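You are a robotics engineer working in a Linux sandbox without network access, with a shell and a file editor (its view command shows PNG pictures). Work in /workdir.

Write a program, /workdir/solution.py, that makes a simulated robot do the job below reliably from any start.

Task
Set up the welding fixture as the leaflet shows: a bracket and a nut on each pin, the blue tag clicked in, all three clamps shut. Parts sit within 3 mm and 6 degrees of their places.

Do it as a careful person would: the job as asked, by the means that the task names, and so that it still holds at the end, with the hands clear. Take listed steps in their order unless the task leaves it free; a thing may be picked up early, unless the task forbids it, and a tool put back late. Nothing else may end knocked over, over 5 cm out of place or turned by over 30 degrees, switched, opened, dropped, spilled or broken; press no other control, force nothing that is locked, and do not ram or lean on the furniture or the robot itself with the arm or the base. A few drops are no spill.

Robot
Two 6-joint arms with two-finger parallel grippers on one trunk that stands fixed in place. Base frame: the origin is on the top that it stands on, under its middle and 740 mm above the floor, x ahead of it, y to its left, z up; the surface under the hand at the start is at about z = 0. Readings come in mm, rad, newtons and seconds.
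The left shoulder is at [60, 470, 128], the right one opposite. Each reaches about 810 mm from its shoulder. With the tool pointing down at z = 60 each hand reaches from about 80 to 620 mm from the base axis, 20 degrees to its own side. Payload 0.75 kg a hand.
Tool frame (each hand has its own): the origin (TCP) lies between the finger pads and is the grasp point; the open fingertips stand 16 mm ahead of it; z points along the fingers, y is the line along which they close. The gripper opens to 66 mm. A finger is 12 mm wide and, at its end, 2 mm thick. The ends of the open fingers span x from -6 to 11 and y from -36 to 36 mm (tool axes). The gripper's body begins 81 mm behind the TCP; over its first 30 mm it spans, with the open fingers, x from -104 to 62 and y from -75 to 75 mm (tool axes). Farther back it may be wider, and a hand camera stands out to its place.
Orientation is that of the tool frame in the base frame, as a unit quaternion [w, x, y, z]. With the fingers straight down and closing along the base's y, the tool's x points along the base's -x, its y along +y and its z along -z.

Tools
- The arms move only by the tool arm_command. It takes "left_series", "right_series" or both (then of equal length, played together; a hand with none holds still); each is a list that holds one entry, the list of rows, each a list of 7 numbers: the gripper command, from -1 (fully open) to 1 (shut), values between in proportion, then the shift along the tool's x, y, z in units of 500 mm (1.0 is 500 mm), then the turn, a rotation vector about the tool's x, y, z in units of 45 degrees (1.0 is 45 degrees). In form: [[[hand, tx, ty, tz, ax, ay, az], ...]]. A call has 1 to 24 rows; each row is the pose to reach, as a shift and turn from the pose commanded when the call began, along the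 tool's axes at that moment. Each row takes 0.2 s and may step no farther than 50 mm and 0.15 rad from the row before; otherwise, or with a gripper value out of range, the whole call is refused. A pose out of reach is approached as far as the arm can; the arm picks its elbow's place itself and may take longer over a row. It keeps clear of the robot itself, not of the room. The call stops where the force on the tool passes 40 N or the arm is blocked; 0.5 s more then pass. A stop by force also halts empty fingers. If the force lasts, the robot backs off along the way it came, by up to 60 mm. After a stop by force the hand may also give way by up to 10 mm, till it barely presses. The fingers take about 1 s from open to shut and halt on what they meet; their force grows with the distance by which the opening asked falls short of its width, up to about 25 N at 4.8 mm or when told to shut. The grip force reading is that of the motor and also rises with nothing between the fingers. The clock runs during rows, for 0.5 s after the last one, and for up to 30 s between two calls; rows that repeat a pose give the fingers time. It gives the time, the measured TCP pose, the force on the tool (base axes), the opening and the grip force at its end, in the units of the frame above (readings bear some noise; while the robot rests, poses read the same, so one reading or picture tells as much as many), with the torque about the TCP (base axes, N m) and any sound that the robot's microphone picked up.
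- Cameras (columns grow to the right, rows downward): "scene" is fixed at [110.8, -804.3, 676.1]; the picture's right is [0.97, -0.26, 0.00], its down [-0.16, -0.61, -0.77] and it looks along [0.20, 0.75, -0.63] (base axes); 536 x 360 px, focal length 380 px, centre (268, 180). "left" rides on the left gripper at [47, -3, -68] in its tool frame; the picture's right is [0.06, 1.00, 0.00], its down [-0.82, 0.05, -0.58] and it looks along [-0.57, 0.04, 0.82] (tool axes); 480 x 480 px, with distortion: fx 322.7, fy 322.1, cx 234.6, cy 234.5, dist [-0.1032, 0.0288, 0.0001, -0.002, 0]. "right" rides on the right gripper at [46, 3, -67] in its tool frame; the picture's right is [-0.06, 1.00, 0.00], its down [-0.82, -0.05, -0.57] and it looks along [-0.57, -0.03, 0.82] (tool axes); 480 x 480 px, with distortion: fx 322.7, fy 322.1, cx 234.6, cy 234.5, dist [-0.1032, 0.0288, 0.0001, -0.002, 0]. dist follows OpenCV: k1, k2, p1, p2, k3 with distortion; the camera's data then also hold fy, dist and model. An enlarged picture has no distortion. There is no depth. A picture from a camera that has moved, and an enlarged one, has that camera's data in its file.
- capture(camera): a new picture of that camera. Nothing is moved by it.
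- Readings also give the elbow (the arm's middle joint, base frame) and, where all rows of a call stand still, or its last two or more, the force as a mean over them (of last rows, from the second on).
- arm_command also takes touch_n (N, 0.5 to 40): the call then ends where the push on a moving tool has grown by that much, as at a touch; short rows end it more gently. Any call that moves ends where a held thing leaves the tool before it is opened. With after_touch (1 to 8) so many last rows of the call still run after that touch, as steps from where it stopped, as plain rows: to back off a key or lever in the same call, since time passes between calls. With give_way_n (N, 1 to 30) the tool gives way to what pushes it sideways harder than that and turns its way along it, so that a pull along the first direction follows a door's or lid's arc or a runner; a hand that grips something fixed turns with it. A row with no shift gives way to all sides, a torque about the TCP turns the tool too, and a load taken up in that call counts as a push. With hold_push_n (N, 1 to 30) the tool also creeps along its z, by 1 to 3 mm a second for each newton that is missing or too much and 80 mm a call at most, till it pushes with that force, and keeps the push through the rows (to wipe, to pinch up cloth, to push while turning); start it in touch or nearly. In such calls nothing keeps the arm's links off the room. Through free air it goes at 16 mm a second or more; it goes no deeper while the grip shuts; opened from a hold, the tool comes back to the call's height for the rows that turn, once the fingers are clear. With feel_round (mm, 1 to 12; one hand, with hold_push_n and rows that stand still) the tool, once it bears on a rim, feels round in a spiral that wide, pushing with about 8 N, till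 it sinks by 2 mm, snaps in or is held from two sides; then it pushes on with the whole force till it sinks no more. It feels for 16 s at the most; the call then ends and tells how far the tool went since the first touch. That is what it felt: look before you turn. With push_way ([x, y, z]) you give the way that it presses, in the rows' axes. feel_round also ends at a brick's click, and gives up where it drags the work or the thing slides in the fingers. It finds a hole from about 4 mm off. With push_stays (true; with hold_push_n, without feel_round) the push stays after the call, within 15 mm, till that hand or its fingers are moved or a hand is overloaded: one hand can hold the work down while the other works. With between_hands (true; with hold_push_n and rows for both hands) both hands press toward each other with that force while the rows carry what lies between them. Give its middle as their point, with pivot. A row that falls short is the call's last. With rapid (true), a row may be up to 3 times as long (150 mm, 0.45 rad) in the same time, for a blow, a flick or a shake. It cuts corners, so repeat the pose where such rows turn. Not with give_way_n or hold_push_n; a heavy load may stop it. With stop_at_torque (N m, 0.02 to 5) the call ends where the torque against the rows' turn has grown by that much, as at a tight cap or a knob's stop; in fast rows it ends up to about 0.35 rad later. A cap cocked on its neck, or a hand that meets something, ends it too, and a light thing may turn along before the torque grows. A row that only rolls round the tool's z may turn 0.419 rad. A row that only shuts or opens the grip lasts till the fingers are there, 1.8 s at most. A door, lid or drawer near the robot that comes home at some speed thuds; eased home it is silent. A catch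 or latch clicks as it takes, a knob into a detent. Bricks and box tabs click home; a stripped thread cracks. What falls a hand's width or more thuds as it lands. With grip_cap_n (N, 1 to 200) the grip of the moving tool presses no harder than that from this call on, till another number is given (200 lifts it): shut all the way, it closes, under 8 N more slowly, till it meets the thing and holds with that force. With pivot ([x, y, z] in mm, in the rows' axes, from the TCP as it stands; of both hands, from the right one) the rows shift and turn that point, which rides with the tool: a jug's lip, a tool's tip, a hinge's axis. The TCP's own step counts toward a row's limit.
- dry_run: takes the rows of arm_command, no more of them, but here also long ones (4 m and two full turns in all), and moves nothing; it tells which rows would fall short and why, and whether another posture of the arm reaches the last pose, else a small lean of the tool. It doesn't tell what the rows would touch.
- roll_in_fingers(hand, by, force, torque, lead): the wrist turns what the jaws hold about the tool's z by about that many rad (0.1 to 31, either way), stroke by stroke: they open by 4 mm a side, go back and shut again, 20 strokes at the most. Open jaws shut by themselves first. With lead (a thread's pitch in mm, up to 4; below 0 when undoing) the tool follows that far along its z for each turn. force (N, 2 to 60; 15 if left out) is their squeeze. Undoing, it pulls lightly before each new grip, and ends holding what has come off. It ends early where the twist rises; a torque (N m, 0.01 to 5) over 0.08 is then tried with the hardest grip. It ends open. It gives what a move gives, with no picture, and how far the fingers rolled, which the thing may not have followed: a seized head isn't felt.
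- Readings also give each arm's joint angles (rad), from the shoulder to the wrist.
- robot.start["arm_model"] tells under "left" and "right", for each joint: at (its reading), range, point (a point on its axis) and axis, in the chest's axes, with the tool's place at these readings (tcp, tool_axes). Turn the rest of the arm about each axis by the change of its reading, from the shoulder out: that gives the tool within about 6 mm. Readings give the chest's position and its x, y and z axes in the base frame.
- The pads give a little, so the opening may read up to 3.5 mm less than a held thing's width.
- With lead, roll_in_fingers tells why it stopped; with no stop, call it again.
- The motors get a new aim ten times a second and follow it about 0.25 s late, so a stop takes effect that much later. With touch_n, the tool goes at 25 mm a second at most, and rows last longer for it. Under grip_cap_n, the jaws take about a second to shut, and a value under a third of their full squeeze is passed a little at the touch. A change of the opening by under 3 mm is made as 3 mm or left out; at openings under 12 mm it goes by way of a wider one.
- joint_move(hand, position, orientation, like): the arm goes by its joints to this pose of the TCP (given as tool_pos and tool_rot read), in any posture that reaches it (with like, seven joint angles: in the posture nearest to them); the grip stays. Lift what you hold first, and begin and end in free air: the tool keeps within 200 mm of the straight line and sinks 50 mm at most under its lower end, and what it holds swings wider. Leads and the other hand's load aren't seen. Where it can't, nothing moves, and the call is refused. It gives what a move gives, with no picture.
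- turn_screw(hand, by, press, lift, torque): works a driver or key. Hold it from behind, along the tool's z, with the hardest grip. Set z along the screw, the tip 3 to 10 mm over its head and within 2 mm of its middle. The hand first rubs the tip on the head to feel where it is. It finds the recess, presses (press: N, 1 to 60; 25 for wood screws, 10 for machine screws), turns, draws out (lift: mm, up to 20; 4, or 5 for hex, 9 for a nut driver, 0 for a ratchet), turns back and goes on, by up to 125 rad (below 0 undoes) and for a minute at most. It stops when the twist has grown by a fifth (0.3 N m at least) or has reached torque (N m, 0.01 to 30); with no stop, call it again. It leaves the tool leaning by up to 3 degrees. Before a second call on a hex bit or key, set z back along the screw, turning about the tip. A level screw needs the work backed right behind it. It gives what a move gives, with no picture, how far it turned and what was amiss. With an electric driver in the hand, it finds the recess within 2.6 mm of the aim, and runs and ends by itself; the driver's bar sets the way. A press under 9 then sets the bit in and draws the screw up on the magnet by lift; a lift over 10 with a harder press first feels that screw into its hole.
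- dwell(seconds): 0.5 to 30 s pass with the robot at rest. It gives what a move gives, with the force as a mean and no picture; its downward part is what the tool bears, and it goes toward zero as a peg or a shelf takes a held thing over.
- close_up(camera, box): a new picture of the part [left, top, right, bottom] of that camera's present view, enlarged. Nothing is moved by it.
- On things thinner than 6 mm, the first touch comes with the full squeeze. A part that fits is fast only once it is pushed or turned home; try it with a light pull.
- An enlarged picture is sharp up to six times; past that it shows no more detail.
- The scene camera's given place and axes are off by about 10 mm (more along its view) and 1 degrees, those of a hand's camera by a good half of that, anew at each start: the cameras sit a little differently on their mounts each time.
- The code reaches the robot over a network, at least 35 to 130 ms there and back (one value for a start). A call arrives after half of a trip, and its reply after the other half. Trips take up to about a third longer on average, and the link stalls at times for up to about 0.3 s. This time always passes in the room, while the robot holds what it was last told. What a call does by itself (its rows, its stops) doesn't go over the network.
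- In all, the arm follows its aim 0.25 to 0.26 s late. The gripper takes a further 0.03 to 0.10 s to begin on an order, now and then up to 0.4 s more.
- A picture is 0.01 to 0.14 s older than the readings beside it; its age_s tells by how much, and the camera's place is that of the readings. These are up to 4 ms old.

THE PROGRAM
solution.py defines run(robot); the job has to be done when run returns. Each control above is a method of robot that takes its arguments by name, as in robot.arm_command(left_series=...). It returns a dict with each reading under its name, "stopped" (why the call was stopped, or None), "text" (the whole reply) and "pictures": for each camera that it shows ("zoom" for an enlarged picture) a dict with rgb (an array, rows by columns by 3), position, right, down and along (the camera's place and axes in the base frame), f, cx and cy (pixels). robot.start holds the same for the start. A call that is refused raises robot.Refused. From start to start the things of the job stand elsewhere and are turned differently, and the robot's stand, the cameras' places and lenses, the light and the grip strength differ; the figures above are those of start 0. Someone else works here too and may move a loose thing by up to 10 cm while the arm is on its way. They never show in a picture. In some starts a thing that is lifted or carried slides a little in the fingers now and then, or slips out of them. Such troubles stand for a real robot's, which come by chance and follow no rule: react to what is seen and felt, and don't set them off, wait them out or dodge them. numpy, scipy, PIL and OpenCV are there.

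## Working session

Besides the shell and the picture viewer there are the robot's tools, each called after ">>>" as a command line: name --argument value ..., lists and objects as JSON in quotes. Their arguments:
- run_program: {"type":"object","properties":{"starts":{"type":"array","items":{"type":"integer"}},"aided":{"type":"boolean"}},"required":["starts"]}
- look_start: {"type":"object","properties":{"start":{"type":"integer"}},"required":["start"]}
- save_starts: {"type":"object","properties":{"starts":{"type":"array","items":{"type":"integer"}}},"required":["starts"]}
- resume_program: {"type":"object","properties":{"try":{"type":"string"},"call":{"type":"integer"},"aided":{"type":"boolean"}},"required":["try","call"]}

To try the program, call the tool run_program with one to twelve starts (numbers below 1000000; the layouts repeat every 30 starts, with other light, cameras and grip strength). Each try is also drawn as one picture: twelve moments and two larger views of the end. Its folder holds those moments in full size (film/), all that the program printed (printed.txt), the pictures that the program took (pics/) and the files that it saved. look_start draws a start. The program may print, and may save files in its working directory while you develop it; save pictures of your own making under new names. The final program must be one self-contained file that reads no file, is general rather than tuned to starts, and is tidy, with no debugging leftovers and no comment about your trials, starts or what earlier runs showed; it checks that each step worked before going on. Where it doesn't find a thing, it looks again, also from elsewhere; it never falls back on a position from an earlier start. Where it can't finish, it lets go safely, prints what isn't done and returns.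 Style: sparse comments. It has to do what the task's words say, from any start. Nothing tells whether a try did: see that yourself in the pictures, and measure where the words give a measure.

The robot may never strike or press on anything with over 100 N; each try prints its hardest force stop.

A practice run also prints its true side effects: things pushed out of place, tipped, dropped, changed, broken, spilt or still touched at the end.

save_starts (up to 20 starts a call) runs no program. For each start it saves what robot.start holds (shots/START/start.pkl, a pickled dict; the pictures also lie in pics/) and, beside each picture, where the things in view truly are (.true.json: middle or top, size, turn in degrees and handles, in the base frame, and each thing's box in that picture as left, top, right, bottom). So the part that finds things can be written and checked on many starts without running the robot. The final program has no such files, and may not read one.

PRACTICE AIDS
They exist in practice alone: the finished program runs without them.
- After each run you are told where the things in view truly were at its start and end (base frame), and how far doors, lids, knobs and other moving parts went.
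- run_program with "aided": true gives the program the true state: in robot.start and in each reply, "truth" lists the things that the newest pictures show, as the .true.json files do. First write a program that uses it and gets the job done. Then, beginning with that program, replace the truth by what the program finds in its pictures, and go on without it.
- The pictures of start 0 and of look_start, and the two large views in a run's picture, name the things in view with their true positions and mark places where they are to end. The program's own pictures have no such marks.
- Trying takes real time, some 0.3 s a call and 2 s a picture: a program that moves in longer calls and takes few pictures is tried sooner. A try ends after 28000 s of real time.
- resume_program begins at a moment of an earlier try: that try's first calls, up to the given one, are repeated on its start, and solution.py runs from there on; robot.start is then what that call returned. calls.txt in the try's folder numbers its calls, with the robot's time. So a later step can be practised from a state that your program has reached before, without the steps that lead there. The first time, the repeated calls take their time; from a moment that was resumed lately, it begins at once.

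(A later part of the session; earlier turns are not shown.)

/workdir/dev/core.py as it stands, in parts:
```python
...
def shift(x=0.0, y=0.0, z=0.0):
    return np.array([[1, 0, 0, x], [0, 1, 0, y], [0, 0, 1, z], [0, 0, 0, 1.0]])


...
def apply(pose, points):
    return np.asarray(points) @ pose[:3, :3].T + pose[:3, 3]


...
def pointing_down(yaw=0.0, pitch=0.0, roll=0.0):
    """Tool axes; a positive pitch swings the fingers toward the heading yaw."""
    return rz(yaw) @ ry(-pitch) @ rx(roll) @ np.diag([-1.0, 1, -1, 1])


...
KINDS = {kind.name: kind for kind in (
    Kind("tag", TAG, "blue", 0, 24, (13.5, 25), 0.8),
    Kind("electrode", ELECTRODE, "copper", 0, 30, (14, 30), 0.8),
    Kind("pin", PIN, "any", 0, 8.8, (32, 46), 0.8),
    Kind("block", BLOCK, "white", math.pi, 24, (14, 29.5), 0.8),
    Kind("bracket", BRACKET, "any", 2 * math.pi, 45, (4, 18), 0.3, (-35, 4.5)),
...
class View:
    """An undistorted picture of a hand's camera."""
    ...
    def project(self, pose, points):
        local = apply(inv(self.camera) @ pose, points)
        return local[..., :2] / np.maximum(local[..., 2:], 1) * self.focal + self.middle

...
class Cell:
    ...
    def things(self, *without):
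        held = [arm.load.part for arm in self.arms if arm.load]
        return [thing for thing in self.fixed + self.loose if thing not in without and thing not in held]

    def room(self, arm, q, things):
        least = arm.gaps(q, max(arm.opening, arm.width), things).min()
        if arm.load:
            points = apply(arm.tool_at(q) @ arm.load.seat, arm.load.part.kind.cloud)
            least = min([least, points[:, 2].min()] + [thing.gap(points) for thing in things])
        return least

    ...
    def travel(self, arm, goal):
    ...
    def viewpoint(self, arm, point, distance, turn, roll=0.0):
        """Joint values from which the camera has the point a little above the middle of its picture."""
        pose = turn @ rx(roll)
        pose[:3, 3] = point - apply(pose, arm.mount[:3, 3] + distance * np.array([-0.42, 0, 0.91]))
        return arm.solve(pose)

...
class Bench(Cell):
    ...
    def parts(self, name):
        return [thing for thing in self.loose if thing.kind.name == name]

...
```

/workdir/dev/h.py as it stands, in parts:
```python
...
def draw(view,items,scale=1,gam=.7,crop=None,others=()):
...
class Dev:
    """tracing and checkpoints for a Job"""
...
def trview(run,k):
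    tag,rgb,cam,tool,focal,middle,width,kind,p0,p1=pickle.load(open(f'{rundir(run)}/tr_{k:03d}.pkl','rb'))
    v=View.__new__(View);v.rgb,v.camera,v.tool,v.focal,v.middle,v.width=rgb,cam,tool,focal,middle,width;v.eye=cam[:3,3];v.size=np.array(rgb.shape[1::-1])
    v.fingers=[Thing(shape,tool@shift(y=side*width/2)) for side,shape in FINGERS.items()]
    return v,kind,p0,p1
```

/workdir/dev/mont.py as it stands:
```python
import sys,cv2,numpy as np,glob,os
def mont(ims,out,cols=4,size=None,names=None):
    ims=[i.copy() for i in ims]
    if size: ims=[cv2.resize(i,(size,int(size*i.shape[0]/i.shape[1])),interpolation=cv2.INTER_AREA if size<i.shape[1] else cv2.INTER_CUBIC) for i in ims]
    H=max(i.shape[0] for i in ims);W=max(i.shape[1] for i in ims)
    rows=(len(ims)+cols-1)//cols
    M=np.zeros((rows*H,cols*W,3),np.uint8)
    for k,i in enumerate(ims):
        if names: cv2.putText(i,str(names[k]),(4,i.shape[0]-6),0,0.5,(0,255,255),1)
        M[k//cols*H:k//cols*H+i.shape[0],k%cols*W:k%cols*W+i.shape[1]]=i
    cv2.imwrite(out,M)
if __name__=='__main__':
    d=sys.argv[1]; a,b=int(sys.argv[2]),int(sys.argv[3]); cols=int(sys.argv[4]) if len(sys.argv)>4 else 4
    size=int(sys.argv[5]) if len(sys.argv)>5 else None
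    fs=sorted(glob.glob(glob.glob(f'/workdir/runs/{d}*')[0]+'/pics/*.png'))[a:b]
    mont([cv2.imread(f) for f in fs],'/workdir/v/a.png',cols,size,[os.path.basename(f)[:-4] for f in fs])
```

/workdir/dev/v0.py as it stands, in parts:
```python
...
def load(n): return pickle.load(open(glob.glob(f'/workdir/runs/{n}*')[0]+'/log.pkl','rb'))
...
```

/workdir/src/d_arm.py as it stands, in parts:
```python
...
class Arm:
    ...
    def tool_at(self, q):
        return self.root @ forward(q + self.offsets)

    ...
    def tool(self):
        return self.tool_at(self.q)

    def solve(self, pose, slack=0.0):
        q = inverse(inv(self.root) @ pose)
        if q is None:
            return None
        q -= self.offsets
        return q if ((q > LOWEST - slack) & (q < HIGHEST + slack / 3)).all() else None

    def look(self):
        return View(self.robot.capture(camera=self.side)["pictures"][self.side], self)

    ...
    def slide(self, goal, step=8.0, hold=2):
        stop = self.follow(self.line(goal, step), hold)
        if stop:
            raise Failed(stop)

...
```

```bash
cd /workdir; sed -n '/ckpt survey/,$p' runs/018_start6/trace.txt; ls runs/018_start6/tr_*.jpg | wc -l
```

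```text
85 ckpt survey
85 move tag right True 0.05 0
87 #1 take tag r [-0.7 2.1 -0.3 0.0 -0.1 -0.0] 106 0.85 0.97
89 #2 take tag r [0.1 -0.1 0.2 -0.0 -0.1 -0.0] 106 0.90 1.00
91   grip tag [-0.9 -0.5 -0.8 0.2 -0.4 -0.1] 22.5
95 #3 load tag r [0.1 -0.2 0.2 -0.2 -0.4 -0.0] 74 0.93 -1.00
96   over [-0.0 0.0 14.4]
96 ckpt over
97   peck [0.0 0.0] [1.0 -0.2 -5.9] [0.9 3.3 3.5]
98   down [0.7 0.1 -0.0] [1.5 6.1 14.8]
102 #4 check tag r [-0.5 0.0 0.9 -0.5 0.3 0.0] 72 0.83 -1.00
106   press 4 [-1.5 1.5 0.7] [0.5 6.5 14.7] []
107   press 7 [-1.1 0.5 -0.1] [0.8 4.1 17.6] ['heard: snap']
108 ckpt step
108 move electrode right True 0.91 26
110 #5 take electrode r [1.8 -2.2 0.6 -0.0 -0.2 0.0] 163 0.75 0.88
112 #6 take electrode r [0.1 -0.5 0.9 -0.1 -0.2 0.0] 163 0.82 0.95
114   grip electrode [0.1 0.0 0.1 0.0 -0.1 -0.0] 29.1
118 #7 load electrode r [-1.1 -0.0 1.8 0.4 -0.2 0.0] 125 0.80 -1.00
119   over [0.5 0.3 13.6]
119 ckpt over
120   peck [0.0 0.0] [0.0 -0.1 -6.2] [-3.0 -10.3 0.6]
121   down [0.1 1.0 -0.3] [1.7 6.1 11.3]
125 #8 check electrode r [0.4 1.1 0.1 -0.1 0.1 0.0] 120 0.88 -1.00
125 ckpt step
125 move electrode right True 0.07 0
128 #9 take electrode r [0.9 0.3 -0.1 -0.0 -0.0 -0.0] 161 0.83 0.86
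130 #10 take electrode r [0.2 0.2 0.6 -0.0 -0.0 0.0] 161 0.89 0.80
132   grip electrode [0.5 -0.4 0.4 0.1 -0.2 -0.2] 29.4
136 #11 load electrode r [0.4 -0.2 1.8 -0.2 0.0 0.0] 131 0.82 -1.00
137   over [-2.3 -0.2 14.0]
137 ckpt over
138   peck [0.0 0.0] [-1.3 1.4 -0.1] [2.3 6.1 12.5]
140   peck [-0.3 0.0] [0.4 -0.7 -5.7] [0.7 2.8 2.2]
141   down [0.3 -0.4 -0.3] [2.5 8.1 10.9]
145 #12 check electrode r [-0.9 0.6 0.8 0.0 0.5 0.0] 122 0.77 -1.00
145 ckpt step
145 move electrode right True 0.07 0
147 #13 take electrode r [0.5 0.7 -0.2 -0.0 -0.1 -0.0] 161 0.81 0.86
149 #14 take electrode r [0.0 0.0 0.3 -0.0 -0.1 -0.0] 161 0.82 0.81
151   grip electrode [0.0 -0.0 -0.5 0.0 -0.1 0.0] 29.1
154 #15 load electrode r [-0.2 -0.1 0.9 0.0 -0.0 -0.0] 130 0.88 -1.00
155   over [-0.5 0.1 14.5]
155 ckpt over
156   peck [0.0 0.0] [0.1 -0.2 -6.8] [1.0 3.0 2.3]
157   down [0.3 0.3 0.1] [0.4 0.7 15.2]
161 #16 check electrode r [-0.5 0.8 1.1 0.2 0.3 0.0] 122 0.90 -1.00
161 ckpt step
161 move pin right True 1.11 26
163 #17 take pin r [0.4 0.6 -0.0 0.0 0.0 0.0] 102 0.74 1.00
165 #18 take pin r [0.3 -0.1 -0.1 -0.0 0.0 -0.0] 102 0.56 1.00
167   grip pin [0.1 -0.2 0.3 0.1 -0.0 -0.1] 7.5
171 #19 load pin r [1.6 -0.5 -1.3 -0.2 0.0 0.0] 105 0.88 -1.00
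171 #20 under electrode r [0.7 1.1 0.0 -0.0 -0.0 -0.0] 110 0.93 -1.00
172   over [-0.8 0.5 32.8]
172 ckpt over
173   peck [0.0 0.0] [-0.4 3.2 -3.0] [3.3 11.0 12.4]
175   peck [-0.0 0.4] [-0.6 0.2 -2.8] [-0.5 -0.5 7.7]
177   peck [0.6 0.2] [1.5 0.5 -3.1] [0.5 4.0 8.7]
179   peck [0.3 0.6] [1.6 2.8 -3.5] [2.3 5.2 10.2]
181   peck [0.3 0.6] [0.2 -0.5 -3.2] [-0.0 -0.8 7.7]
183   peck [0.4 0.8] [0.5 0.4 -3.5] [1.6 5.9 9.7]
185   peck [-0.1 1.0] [0.2 0.5 -3.3] [2.3 5.8 9.7]
187   peck [-0.9 -1.1] [-1.8 -1.1 -3.1] [1.6 4.4 10.2]
189   peck [-0.9 -1.1] [-2.3 -1.3 -3.3] [2.2 6.7 10.3]
191   peck [-0.9 -1.1] [0.3 -0.3 -3.4] [1.8 6.1 10.9]
193   peck [-0.9 -1.1] [-0.2 -0.3 -3.3] [3.0 9.3 11.9]
195   peck [-0.1 1.0] [0.1 0.6 -3.6] [3.2 9.0 11.6]
197   peck [-0.9 -1.1] [-0.8 0.0 -3.4] [3.2 10.8 12.2]
199   peck [-0.9 -1.1] [-1.8 -3.2 -2.8] [-1.3 -5.4 5.8]
201   peck [-0.9 -1.1] [-0.4 -0.9 -3.1] [2.6 8.6 12.0]
203   peck [1.1 -0.6] [0.0 -3.1 -3.3] [-2.9 -9.1 5.5]
205   peck [1.1 -0.6] [2.3 2.5 -3.8] [3.0 12.9 13.0]
207   peck [1.1 -0.6] [3.7 -1.3 -3.3] [2.0 6.0 9.2]
209   peck [1.1 -0.6] [0.7 0.2 -3.3] [0.9 -0.4 7.0]
211   peck [1.0 -1.0] [0.3 -2.3 -3.1] [1.2 4.4 9.9]
212   down [2.5 5.6 25.8] [1.9 6.5 19.1]
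216 #21 check pin r [0.0 0.0 0.2 -0.1 0.0 0.0] 28 0.14 -1.00
216 ckpt step
216 move pin right True 0.29 0
218 #22 take pin r [-6.7 1.5 -0.1 0.1 -0.0 0.0] 102 0.43 1.00
220 #23 take pin r [-0.1 0.7 -0.0 0.1 -0.0 -0.0] 101 0.41 0.98
222   grip pin [5.3 -0.3 -14.5 0.3 3.7 0.0] 10.8
225 #24 load pin r [2.2 -0.4 1.1 0.2 -1.0 -0.0] 92 0.32 -1.00
225 #25 under electrode r [-0.3 0.4 0.0 -0.0 -0.0 -0.0] 102 0.93 -1.00
226   over [-0.1 -2.3 19.4]
226 ckpt over
227   peck [0.0 0.0] [0.5 -1.0 -15.4] [-0.2 -3.4 16.6]
25
```

```bash
cd /workdir/dev; python3 - <<'E'
from h import *
ims=[]
for k in (17,18,19,20,21,22,23,24):
    v,kind,p0,p1=trview('018',k);S=KINDS[kind].shape
    ims.append(draw(v,[(S,p1,(0,255,255))] ,2.5,crop=(v.project(p1,S.centre),100),gam=.55))
mont(ims,'../v/a.png',4,400)
E
```

```text
(no output)
```

View /workdir/v/a.png

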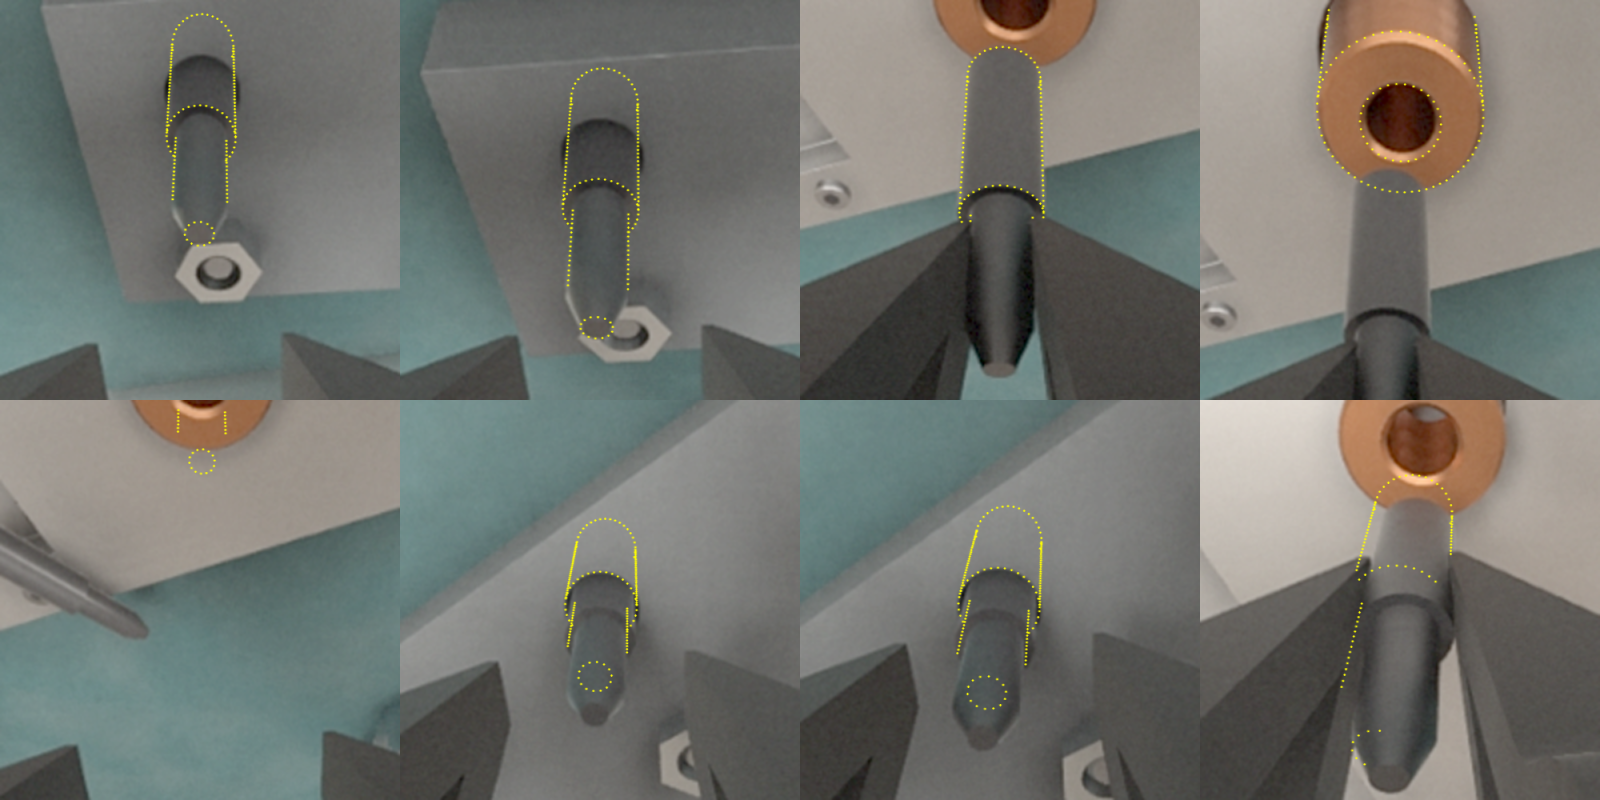

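```bash
cd /workdir/dev; cat > ../solution.py <<'E'
import sys; sys.path.insert(0,'/workdir/dev')
from h import *
def run(robot):
    D=Dev(robot,('018',172));j=D.job;b=j.berth;arm=b.arm;load=arm.load;Z=[]
    def zoom(box):
        r=D.R.close_up(camera='right',box=box);p=r['pictures']['zoom'];Z.append((p,View(p,arm),arm.tool));return r
    v=arm.look();u=v.project(v.tool@load.seat,(0,0,22));print(u)
    r=zoom([int(u[0]-90),int(u[1]-90),int(u[0]+90),int(u[1]+90)]);print(r['text'],{k:(x if k!='rgb' else x.shape) for k,x in Z[0][0].items()},{k:(x if k!='rgb' else x.shape) for k,x in D.R.log[1][2]['pictures']['right'].items()})
    H=j.parts('holder')[0]
    for i,(P,side) in enumerate(((j.parts('pin')[1],0),(j.parts('pin')[1],1.5),(j.parts('nut')[1],1.))):
        arm.slide(shift(z=30)@arm.tool)
        for pitch in (.35,.2,0):
            q=j.viewpoint(arm,apply(P.pose,P.shape.centre)+(0,0,5),190,pointing_down(side,pitch))
            if q is not None and j.room(arm,q,j.things())>8: break
        pose=arm.tool_at(q);pose[:3,3]+=pose[:3,0]*25
        j.travel(arm,arm.solve(pose));v=arm.look();u=v.project(P.pose,P.shape.centre);print(u)
        zoom([int(u[0]-55),max(0,int(u[1]-55)),int(u[0]+55),max(0,int(u[1]-55))+110])
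    pickle.dump((j,Z),open('z.pkl','wb'));mont([z[0]['rgb'][...,::-1] for z in Z],'z.jpg',2,760)
E
```

```text
(no output)
```

>>> resume_program --try "018_start6" --call 172

```text
start 6: the program ran to its end; ended at 392 s after 15 calls; force stops 0; side effects: fix pin2 is still touched; picture: runs/019_start6/film.png
truly, at the start (base frame, mm): copper electrode middle [417.0, -314.0, 15.0], turned -112.0 degrees; white rest block middle [517.0, -199.0, 21.0], turned -20.0 degrees; bracket blank middle [185.0, 345.0, 17.0], turned 12.0 degrees; weld nut middle [193.0, -165.0, 24.0], turned -98.0 degrees; copper electrode middle [277.0, -473.0, 15.0], turned -159.0 degrees; black locating pin middle [248.0, -209.0, 31.0], turned -98.0 degrees; white rest block middle [47.0, -173.0, 21.0], turned -82.0 degrees; bracket blank middle [388.0, 481.0, 17.0], turned -135.0 degrees; weld nut middle [253.0, -173.0, 24.0], turned -98.0 degrees; copper electrode middle [324.0, -351.0, 15.0], turned 28.0 degrees; black locating pin middle [307.0, -217.0, 31.0], turned -98.0 degrees; white rest block middle [405.0, -220.0, 21.0], turned 117.0 degrees; bracket blank middle [444.0, 205.0, 17.0], turned 84.0 degrees; weld nut middle [312.0, -182.0, 24.0], turned -98.0 degrees; blue data tag middle [407.0, -150.0, 13.0], turned 83.0 degrees; middle red clamp middle [404.0, 50.0, 79.0], turned to 90.0 degrees (shut 0.0, open 90.0)
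truly, at the end (base frame, mm): copper electrode middle [245.0, -50.0, 23.0], turned -66.0 degrees; black locating pin middle [187.0, -201.0, 31.0], turned -98.0 degrees; white rest block middle [517.0, -199.0, 21.0], turned -20.0 degrees; bracket blank middle [185.0, 345.0, 17.0], turned 12.0 degrees; weld nut middle [192.0, -165.0, 24.0], turned -98.0 degrees; copper electrode middle [245.0, 151.0, 23.0], turned 156.0 degrees; black locating pin middle [247.0, -209.0, 31.0], turned -98.0 degrees; white rest block middle [47.0, -173.0, 21.0], turned -82.0 degrees; bracket blank middle [388.0, 481.0, 17.0], turned -135.0 degrees; weld nut middle [252.0, -174.0, 24.0], turned -98.0 degrees; copper electrode middle [245.0, 50.0, 23.0], turned 74.0 degrees; black locating pin middle [208.0, -258.0, 87.0], turned -123.0 degrees; white rest block middle [405.0, -220.0, 21.0], turned 117.0 degrees; bracket blank middle [444.0, 205.0, 17.0], turned 84.0 degrees; weld nut middle [311.0, -182.0, 24.0], turned -98.0 degrees; blue data tag middle [183.0, 0.0, 21.0], turned 82.0 degrees
truly, parts that move: middle red clamp turns from 0 (shut) to 90 (open) degrees: 90 at the start, 90 to 90 on the way, 90 at the end; right red clamp turns from 0 (shut) to 90 (open) degrees: 90 at the start, 90 to 90 on the way, 90 at the end; left red clamp turns from 0 (shut) to 90 (open) degrees: 90 at the start, 90 to 90 on the way, 90 at the end
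[209.68 149.83]
2.56 times; it has an f, cx and cy of its own {'position': array([215.7,  83. , 133.3]), 'right': array([-0.94,  0.33,  0.01]), 'down': array([0.17, 0.45, 0.88]), 'along': array([ 0.29,  0.83, -0.48]), 'f': 825.1, 'cx': 307.8, 'cy': 468.2, 'age_s': 0.023, 'rgb': (480, 480, 3)} {'position': array([215.7,  83. , 133.3]), 'right': array([-0.94,  0.33,  0.01]), 'down': array([0.17, 0.45, 0.88]), 'along': array([ 0.29,  0.83, -0.48]), 'f': 322.7, 'cx': 234.6, 'cy': 234.5, 'fy': 322.1, 'dist': array([-0.1 ,  0.03,  0.  , -0.  ,  0.  ]), 'model': 'radial', 'age_s': 0.043, 'rgb': (480, 480, 3)}
[245.28 206.18]
[242.9  207.24]
[243.26 203.99]
```

```bash
cd /workdir; ls; ls src dev; wc -l src/*.py dev/*.py; cat solution.py
```

```text
dev
pics
runs
shots
solution.py
src
start0
v
dev:
__pycache__
b1.pkl
b1.py
b2.py
b3.py
b4.py
build.py
c1.py
cal1.pkl
cal1.py
cal2.py
cal3.py
calu.py
calx.pkl
cams006.pkl
core.py
d1.py
d2.py
fitplate.py
fitplate2.py
fr1.py
fr2.py
fr3.py
fr4.py
fr5.py
h.py
k0.py
mont.py
plate.py
r1.pkl
r1.py
s1.py
v0.py

src:
a_geometry.py
b_shapes.py
c_vision.py
d_arm.py
e_cell.py
f_search.py
g_plan.py
h_job.py
   124 src/a_geometry.py
   211 src/b_shapes.py
   296 src/c_vision.py
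   173 src/d_arm.py
   190 src/e_cell.py
   105 src/f_search.py
    85 src/g_plan.py
   203 src/h_job.py
    16 dev/b1.py
     6 dev/b2.py
     8 dev/b3.py
     8 dev/b4.py
     4 dev/build.py
    27 dev/c1.py
    17 dev/cal1.py
    47 dev/cal2.py
     6 dev/cal3.py
    23 dev/calu.py
  1387 dev/core.py
    16 dev/d1.py
    15 dev/d2.py
    82 dev/fitplate.py
    88 dev/fitplate2.py
    24 dev/fr1.py
     7 dev/fr2.py
    26 dev/fr3.py
    10 dev/fr4.py
     9 dev/fr5.py
    76 dev/h.py
    72 dev/k0.py
    16 dev/mont.py
    71 dev/plate.py
    12 dev/r1.py
    14 dev/s1.py
    47 dev/v0.py
  3521 total
import sys; sys.path.insert(0,'/workdir/dev')
from h import *
def run(robot):
    D=Dev(robot,('018',172));j=D.job;b=j.berth;arm=b.arm;load=arm.load;Z=[]
    def zoom(box):
        r=D.R.close_up(camera='right',box=box);p=r['pictures']['zoom'];Z.append((p,View(p,arm),arm.tool));return r
    v=arm.look();u=v.project(v.tool@load.seat,(0,0,22));print(u)
    r=zoom([int(u[0]-90),int(u[1]-90),int(u[0]+90),int(u[1]+90)]);print(r['text'],{k:(x if k!='rgb' else x.shape) for k,x in Z[0][0].items()},{k:(x if k!='rgb' else x.shape) for k,x in D.R.log[1][2]['pictures']['right'].items()})
    H=j.parts('holder')[0]
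    for i,(P,side) in enumerate(((j.parts('pin')[1],0),(j.parts('pin')[1],1.5),(j.parts('nut')[1],1.))):
        arm.slide(shift(z=30)@arm.tool)
        for pitch in (.35,.2,0):
            q=j.viewpoint(arm,apply(P.pose,P.shape.centre)+(0,0,5),190,pointing_down(side,pitch))
            if q is not None and j.room(arm,q,j.things())>8: break
        pose=arm.tool_at(q);pose[:3,3]+=pose[:3,0]*25
        j.travel(arm,arm.solve(pose));v=arm.look();u=v.project(P.pose,P.shape.centre);print(u)
        zoom([int(u[0]-55),max(0,int(u[1]-55)),int(u[0]+55),max(0,int(u[1]-55))+110])
    pickle.dump((j,Z),open('z.pkl','wb'));mont([z[0]['rgb'][...,::-1] for z in Z],'z.jpg',2,760)
```

```bash
cd /workdir; cat src/a_geometry.py src/b_shapes.py
```

```text
"""Sets up the welding fixture: tag, electrodes, pins, rest blocks, brackets, nuts, clamps.

Lengths are in mm, angles in rad, poses are 4 x 4 matrices. The working frame lies on the
table under the plate's middle pocket, with x toward the clamps and z up.
"""
import functools
import itertools
import math

import cv2
import numpy as np
from scipy.spatial import ConvexHull
from scipy.spatial.transform import Rotation


class Failed(Exception):
    """A step did not work."""


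# ---------------------------------------------------------------- poses

def shift(x=0.0, y=0.0, z=0.0):
    return np.array([[1, 0, 0, x], [0, 1, 0, y], [0, 0, 1, z], [0, 0, 0, 1.0]])


def rx(a):
    c, s = math.cos(a), math.sin(a)
    return np.array([[1, 0, 0, 0], [0, c, -s, 0], [0, s, c, 0], [0, 0, 0, 1]])


def ry(a):
    c, s = math.cos(a), math.sin(a)
    return np.array([[c, 0, s, 0], [0, 1, 0, 0], [-s, 0, c, 0], [0, 0, 0, 1]])


def rz(a):
    c, s = math.cos(a), math.sin(a)
    return np.array([[c, -s, 0, 0], [s, c, 0, 0], [0, 0, 1, 0], [0, 0, 0, 1]])


def inv(pose):
    out = np.eye(4)
    out[:3, :3] = pose[:3, :3].T
    out[:3, 3] = -out[:3, :3] @ pose[:3, 3]
    return out


def from_vector(v):
    out = shift(*v[:3])
    out[:3, :3] = cv2.Rodrigues(np.array(v[3:], float))[0]
    return out


def to_vector(pose):
    return np.r_[pose[:3, 3], Rotation.from_matrix(pose[:3, :3]).as_rotvec()]


def apply(pose, points):
    return np.asarray(points) @ pose[:3, :3].T + pose[:3, 3]


def norm(v):
    return np.linalg.norm(v, axis=-1)


def apart(a, b):
    return norm(a[:2, 3] - b[:2, 3])


def heading(pose):
    return math.atan2(pose[1, 0], pose[0, 0])


def pointing_down(yaw=0.0, pitch=0.0, roll=0.0):
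    """Tool axes; a positive pitch swings the fingers toward the heading yaw."""
    return rz(yaw) @ ry(-pitch) @ rx(roll) @ np.diag([-1.0, 1, -1, 1])


# ---------------------------------------------------------------- arm kinematics, from the shoulder

ELBOW, FOREARM, HAND = np.array([59.55, 0, 300]), 300.0, 199.7
UPPER_ARM, ELBOW_BEND = norm(ELBOW), math.atan2(ELBOW[0], ELBOW[2])
LOWEST = np.array([-2.9, -1.7, 0.50, -2.9, 0.30, -2.95])
HIGHEST = np.array([2.9, 1.18, 3.02, 2.9, 2.14, 2.95])
MASSES = ((0, 0.79, (20.7, 0, 226)), (1, 0.73, (187, 0, 0)), (2, 0.115, (47, 0, 10)), (3, 0.84, (108, 0, 18)))


def links(q):
    upper = rz(q[0]) @ ry(q[1])
    fore = upper @ shift(*ELBOW) @ ry(q[2] - math.pi / 2)
    wrist = fore @ rx(q[3]) @ shift(FOREARM) @ ry(q[4])
    return upper, fore, wrist, wrist @ rx(q[5])


def forward(q):
    return links(q)[3] @ shift(HAND) @ ry(math.pi / 2)


def inverse(pose):
    wrist = pose[:3, 3] - HAND * pose[:3, 2]
    out = math.hypot(wrist[0], wrist[1])
    span = math.hypot(out, wrist[2])
    if not 20 < span < UPPER_ARM + FOREARM:
        return None
    at_shoulder = math.acos((UPPER_ARM ** 2 + span ** 2 - FOREARM ** 2) / (2 * UPPER_ARM * span))
    at_elbow = math.acos((UPPER_ARM ** 2 + FOREARM ** 2 - span ** 2) / (2 * UPPER_ARM * FOREARM))
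    q = [math.atan2(wrist[1], wrist[0]), math.atan2(out, wrist[2]) - at_shoulder - ELBOW_BEND,
         math.pi - at_elbow + ELBOW_BEND]
    w = (rz(q[0]) @ ry(q[1] + q[2] - math.pi / 2)).T @ pose @ ry(-math.pi / 2)
    return np.array(q + [math.atan2(w[1, 0], -w[2, 0]), math.acos(np.clip(w[0, 0], -1, 1)),
                         math.atan2(w[0, 1], w[0, 2])])


def weight_torques(q):
    """Torque of the arm's own weight (N m) at the shoulder and the elbow."""
    frames = links(q)
    outward = np.array([math.cos(q[0]), math.sin(q[0]), 0])
    torques = np.zeros(6)
    for link, mass, centre in MASSES:
        for joint in (1, 2)[:link + 1]:
            torques[joint] += 0.00981 * mass * (apply(frames[link], centre) - frames[joint - 1][:3, 3]) @ outward
    return torques


# ---------------------------------------------------------------- shapes

ROOMY = 20.0


def box(x0, x1, y0, y1, z0, z1):
    return list(itertools.product((x0, x1), (y0, y1), (z0, z1)))


def ring(radius, z, x=0.0, y=0.0, sides=48):
    a = np.linspace(0, 2 * math.pi, sides + 1)
    return np.c_[x + radius * np.cos(a), y + radius * np.sin(a), np.full(sides + 1, z)]


def drum(radius, z0, z1, top_radius=None, sides=16):
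    return np.r_[ring(radius, z0, sides=sides), ring(top_radius or radius, z1, sides=sides)]


def frame(x0, x1, y0, y1, z):
    return [(x0, y0, z), (x1, y0, z), (x1, y1, z), (x0, y1, z), (x0, y0, z)]


def sample_line(line, step):
    line = np.array(line, float)
    along = np.r_[0, np.cumsum(norm(np.diff(line, axis=0)))]
    count = max(1, round(along[-1] / step))
    at = (np.arange(count) + 0.5) * along[-1] / count
    i = np.searchsorted(along, at) - 1
    tangents = (line[i + 1] - line[i]) / (along[i + 1] - along[i])[:, None]
    return line[i] + tangents * (at - along[i])[:, None], tangents


class Shape:
    """Convex pieces, and the edges that a camera sees of them.

    rims are edges of recesses, seen well only from across; barrels (radius, z0, z1) add outlines.
    """

    def __init__(self, pieces, lines=(), rims=(), barrels=(), step=2.0):
        self.pieces = [np.array(piece, float) for piece in pieces]
        self.hulls = [ConvexHull(piece) for piece in self.pieces]
        planes = [np.unique(hull.equations.round(4) + 0.0, axis=0) for hull in self.hulls]
        self.planes = np.concatenate(planes)
        self.starts = np.cumsum([0] + [len(p) for p in planes[:-1]])
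        corners = np.concatenate(self.pieces)
        self.low, self.high = corners.min(0), corners.max(0)
        self.centre, self.radius = (self.low + self.high) / 2, norm(self.high - self.low) / 2
        self.barrels, self.step = barrels, step
        self.lines = [sample_line(line, step) for line in lines]
        self.rims = [sample_line(rim, step / 2) for rim in rims]

    def cloud(self, step):
        points = []
        for hull in self.hulls:
            for corners in hull.points[hull.simplices]:
                n = math.ceil(2 * norm(corners - np.roll(corners, 1, 0)).max() / step)
                points.append(np.array([(i, j, n - i - j) for i in range(n + 1) for j in range(n + 1 - i)]) @ corners / n)
        points = np.concatenate(points)
        corners = np.concatenate([hull.points[hull.vertices] for hull in self.hulls])
        return np.r_[thin_out(corners, step / 3), thin_out(points, step)]

    def edges(self, eye):
        parts = list(self.lines)
        for points, tangents in self.rims:
            sight = eye - points
            across = (np.cross([0, 0, 1], tangents) * sight).sum(1) > 0.08 * norm(sight)
            parts.append((points[across], tangents[across]))
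        for radius, z0, z1 in self.barrels:
            if norm(eye[:2]) > 1.5 * radius:
                for side in (-1, 1):
                    a = math.atan2(eye[1], eye[0]) + side * math.acos(radius / norm(eye[:2]))
                    x, y = radius * math.cos(a), radius * math.sin(a)
                    parts.append(sample_line([(x, y, z0), (x, y, z1)], self.step))
        return [np.concatenate(column) for column in zip(*parts)]


def thin_out(points, step):
    return points[np.unique(np.round(points / step), axis=0, return_index=True)[1]]


class Thing:
    def __init__(self, shape, pose, kind=None):
        self.shape, self.pose, self.kind = shape, pose, kind
        self.depth = 0.0

    def gap(self, points, needed=0.0):
        """Least room that the points have beyond what they need, never overstated and ROOMY at most."""
        shape, local = self.shape, apply(inv(self.pose), points)
        needed = np.broadcast_to(needed, len(local))
        near = np.maximum(shape.low - local, local - shape.high).max(1) < needed + ROOMY
        if not near.any():
            return ROOMY
        over = local[near] @ shape.planes[:, :3].T + shape.planes[:, 3]
        return min(ROOMY, (np.maximum.reduceat(over, shape.starts, axis=1).min(1) - needed[near]).min())

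    def hides(self, points, eye, grown=0.0):
        """Whether the line of sight to each point passes through this thing."""
        shape, back = self.shape, inv(self.pose)
        local, eye = apply(back, points), apply(back, eye)
        sight = local - eye
        nearest = np.clip(sight @ (shape.centre - eye) / (sight ** 2).sum(1), 0, 1)
        near = norm(eye + sight * nearest[:, None] - shape.centre) < shape.radius + 2 * abs(grown)
        out = np.zeros(len(local), bool)
        if near.any():
            a = local[near] @ shape.planes[:, :3].T + shape.planes[:, 3] - grown
            b = shape.planes[:, :3] @ eye + shape.planes[:, 3] - grown
            cross = a / np.where(a == b, 1, a - b)
            enter = np.maximum.reduceat(np.where(a > 0, np.where(b > 0, 2, cross), 0), shape.starts, axis=1)
            leave = np.minimum.reduceat(np.where((a <= 0) & (b > 0), cross, 1), shape.starts, axis=1)
            out[near] = (enter < leave).any(1)
        return out


def bracket_shape():
    # Along each wall: x, y of its outer face and its height; the hole is the origin.
    walls = (((-97, 21, 23), (-90, 26, 26), (-85, 27.5, 27), (-66, 27.5, 27), (-60, 26, 22), (-55, 27, 19),
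              (-33, 27, 19), (-27, 24, 19), (-17, 32, 28), (-11, 32, 33), (1, 32, 33), (14, 32, 21), (22, 26, 20),
              (33, 23, 20), (40, 24, 22), (45, 29, 24), (61, 29, 24), (68, 29, 15)),
             ((-97, -19, 22), (-91, -24, 25), (-85, -26, 26), (-62, -26, 26), (-55, -24, 22), (-48, -21, 18),
              (-40, -18.5, 18), (-30, -17.5, 18), (-22, -20, 19), (-12, -31, 27), (0, -32, 27), (20, -32, 27),
              (26, -30, 26), (36, -12, 6), (68, 8, 3)))
    pieces, lines = [], [ring(4.8, 2), [(-97, -17, 2), (-97, 19, 2)], [(68, 9, 2), (68, 27, 2)]]
    for wall, inward in zip(walls, (-2, 2)):
        lines.append(np.array(wall) + (0, inward / 2, 0))
        for ends in zip(wall, wall[1:]):
            pieces.append([(x, y + dy, z) for x, y, top in ends for dy in (0, inward) for z in (0, top)])
    for cuts in ((-97, -88, -62, -40), (-40, -28), (-28, -15, 14, 28), (28, 36), (36, 45, 68)):
        pieces.append([(x, np.interp(x, *np.array(wall).T[:2]), z) for x in cuts for wall in walls for z in (0, 2)])
    return Shape(pieces, lines)


def block_shape():
    ear = ((31, 29.5), (31, 35.5), (34.5, 42), (39.5, 42), (39.5, 29.5))
    pieces, lines = [box(-39.5, 39.5, -12, 12, 0, 29.5)], [frame(-39.5, 39.5, -12, 12, 0)]
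    for side in (-1, 1):
        pieces.append([(side * x, y, z) for x, z in ear for y in (-12, 12)])
        lines += [frame(side * 34.5, side * 39.5, -12, 12, 42), [(-31, side * 12, 29.5), (31, side * 12, 29.5)]]
        lines += [[(side * 39.5, y, 0), (side * 39.5, y, 42)] for y in (-12, 12)]
    return Shape(pieces, lines)


def finger_shape(side):
    sections = ((16, -2.3, 8, 2), (0, -5, 12.5, 9), (-45, -15, 26, 25), (-72, -22, 27, 25))
    rings = [box(x0, x1, 0, side * thick, z, z) for z, x0, x1, thick in sections]
    return Shape([a + b for a, b in zip(rings, rings[1:])])


STATIONS = (-100.0, 0.0, 100.0)
TOP, POCKET_FLOOR, TAG_FLOOR, SLOT_FLOOR = 18.0, 8.0, 9.0, 8.0
TAG_PLACE, SLOT_X = (-62.0, -50.0), 74.6
PIVOT_X, PIVOT_Z = 127.0, 66.0
HOLDER_TOP, HOLDER_ROW = 20.0, (-60, 0, 60)

PLATE = Shape([box(-85, 155, -160, 160, 0, TOP)], [frame(-85, 155, -160, 160, TOP)],
              [ring(12.8, TOP, *TAG_PLACE)] + [ring(15.8, TOP, 0, y) for y in STATIONS]
              + [frame(SLOT_X - 12.6, SLOT_X + 12.6, y - 40.2, y + 40.2, TOP) for y in STATIONS], step=6)
CLAMP_FOOT = Shape([box(-20, 20, -20, 20, TOP, TOP + 4), box(-13, 13, -11, 11, TOP, 75)])
# About the pivot, as it stands when open.
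LEVER = Shape([box(-6, 6, -6, 6, 0, 68), box(-27, 13, -8, 8, 52, 68), box(0, 80, -6.5, 6.5, -7.5, 7.5)])
LEAFLET = Shape([[(x, y, z) for x, z in ((0, 0), (193, 0), (193, 265)) for y in (-210, 210)]],
                [[(0, -210, 2), (191, -210, 265), (191, 210, 265), (0, 210, 2), (0, -210, 2)]], step=8)
MAST = Shape([drum(50, 0, 120), drum(28, 120, 900)])
MAST_ZONE = Shape([drum(50, 0, 900), box(-400, 0, -50, 50, 0, 900)])
ARM_FOOT = Shape([drum(108, 0, 30), drum(72, 30, 160)])
HOLDER = Shape([box(-34, 34, -85, 85, 0, HOLDER_TOP)],
               [frame(-34, 34, -85, 85, HOLDER_TOP), frame(-34, 34, -85, 85, 0)], step=4)
TAG = Shape([np.r_[drum(12, 0, 23.8), ring(10.8, 25, sides=16)]], [ring(12, 23.8), ring(12, 0)],
            barrels=[(12, 0, 23.8)], step=1.5)
ELECTRODE = Shape([np.r_[drum(15, 0, 28.8), ring(13.8, 30, sides=16)]], [ring(15, 28.8), ring(7.3, 30), ring(15, 0)],
                  barrels=[(15, 0, 28.8)], step=1.5)
PIN = Shape([drum(6, 0, 29), drum(4.4, 29, 46), drum(4.4, 46, 53, 2.3)], [ring(6, 0), ring(6, 29), ring(2.3, 53)],
            barrels=[(6, 0, 29), (4.4, 29, 46)], step=1)
NUT = Shape([drum(9.8, 0, 8, sides=6)], [ring(9.8, 8, sides=6), ring(4.8, 8), ring(9.8, 0, sides=6)], step=1)
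BLOCK = block_shape()
BRACKET = bracket_shape()


class Kind:
    """A sort of part: its look, the turn after which it repeats (0 if round) and how it is held.

    The fingers close along its y to width, at hold, on the span of heights, and lean by lean at most.
    """

    def __init__(self, name, shape, colour, period, width, span=(0, 0), lean=0.0, hold=(0, 0)):
        self.name, self.shape, self.colour, self.period = name, shape, colour, period
        self.width, self.span = width, span
        self.cloud = shape.cloud(9)
        self.rests = [np.eye(4)]
        self.spins = [rz(a) for a in np.arange(0, 6.28, period or math.pi / 12)]
        self.grasps, depth = [], (span[1] - span[0]) / 2
        for pitch in (0, 0.15, -0.15, 0.3, -0.3, 0.45, -0.45, 0.6, -0.6, 0.8, -0.8):
            height = span[0] + depth * math.cos(pitch) + 5 * abs(math.sin(pitch))
            self.grasps += [shift(*hold, height) @ pointing_down(yaw, pitch) @ shift(-3, 0, depth - 16)
                            for yaw in (0, math.pi)[:1 + (len(self.spins) == 1)] if abs(pitch) <= lean]


KINDS = {kind.name: kind for kind in (
    Kind("tag", TAG, "blue", 0, 24, (13.5, 25), 0.8),
    Kind("electrode", ELECTRODE, "copper", 0, 30, (14, 30), 0.8),
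    Kind("pin", PIN, "any", 0, 8.8, (32, 46), 0.8),
    Kind("block", BLOCK, "white", math.pi, 24, (14, 29.5), 0.8),
    Kind("bracket", BRACKET, "any", 2 * math.pi, 45, (4, 18), 0.3, (-35, 4.5)),
    Kind("nut", NUT, "any", math.pi / 3, 17, (1.8, 8), 0.45),
    Kind("holder", HOLDER, "any", math.pi, 68))}

FINGERS = {side: finger_shape(side) for side in (-1, 1)}
FINGER_CLOUDS = {side: finger.cloud(8) for side, finger in FINGERS.items()}
BODY_CLOUD = Shape([box(-22, 22, -75, 75, -105, -75), box(-40, 25, -32, 32, -215, -100),
                    box(-115, -40, -26, 26, -142, -92), box(25, 62, -14, 14, -100, -68)]).cloud(18)
```

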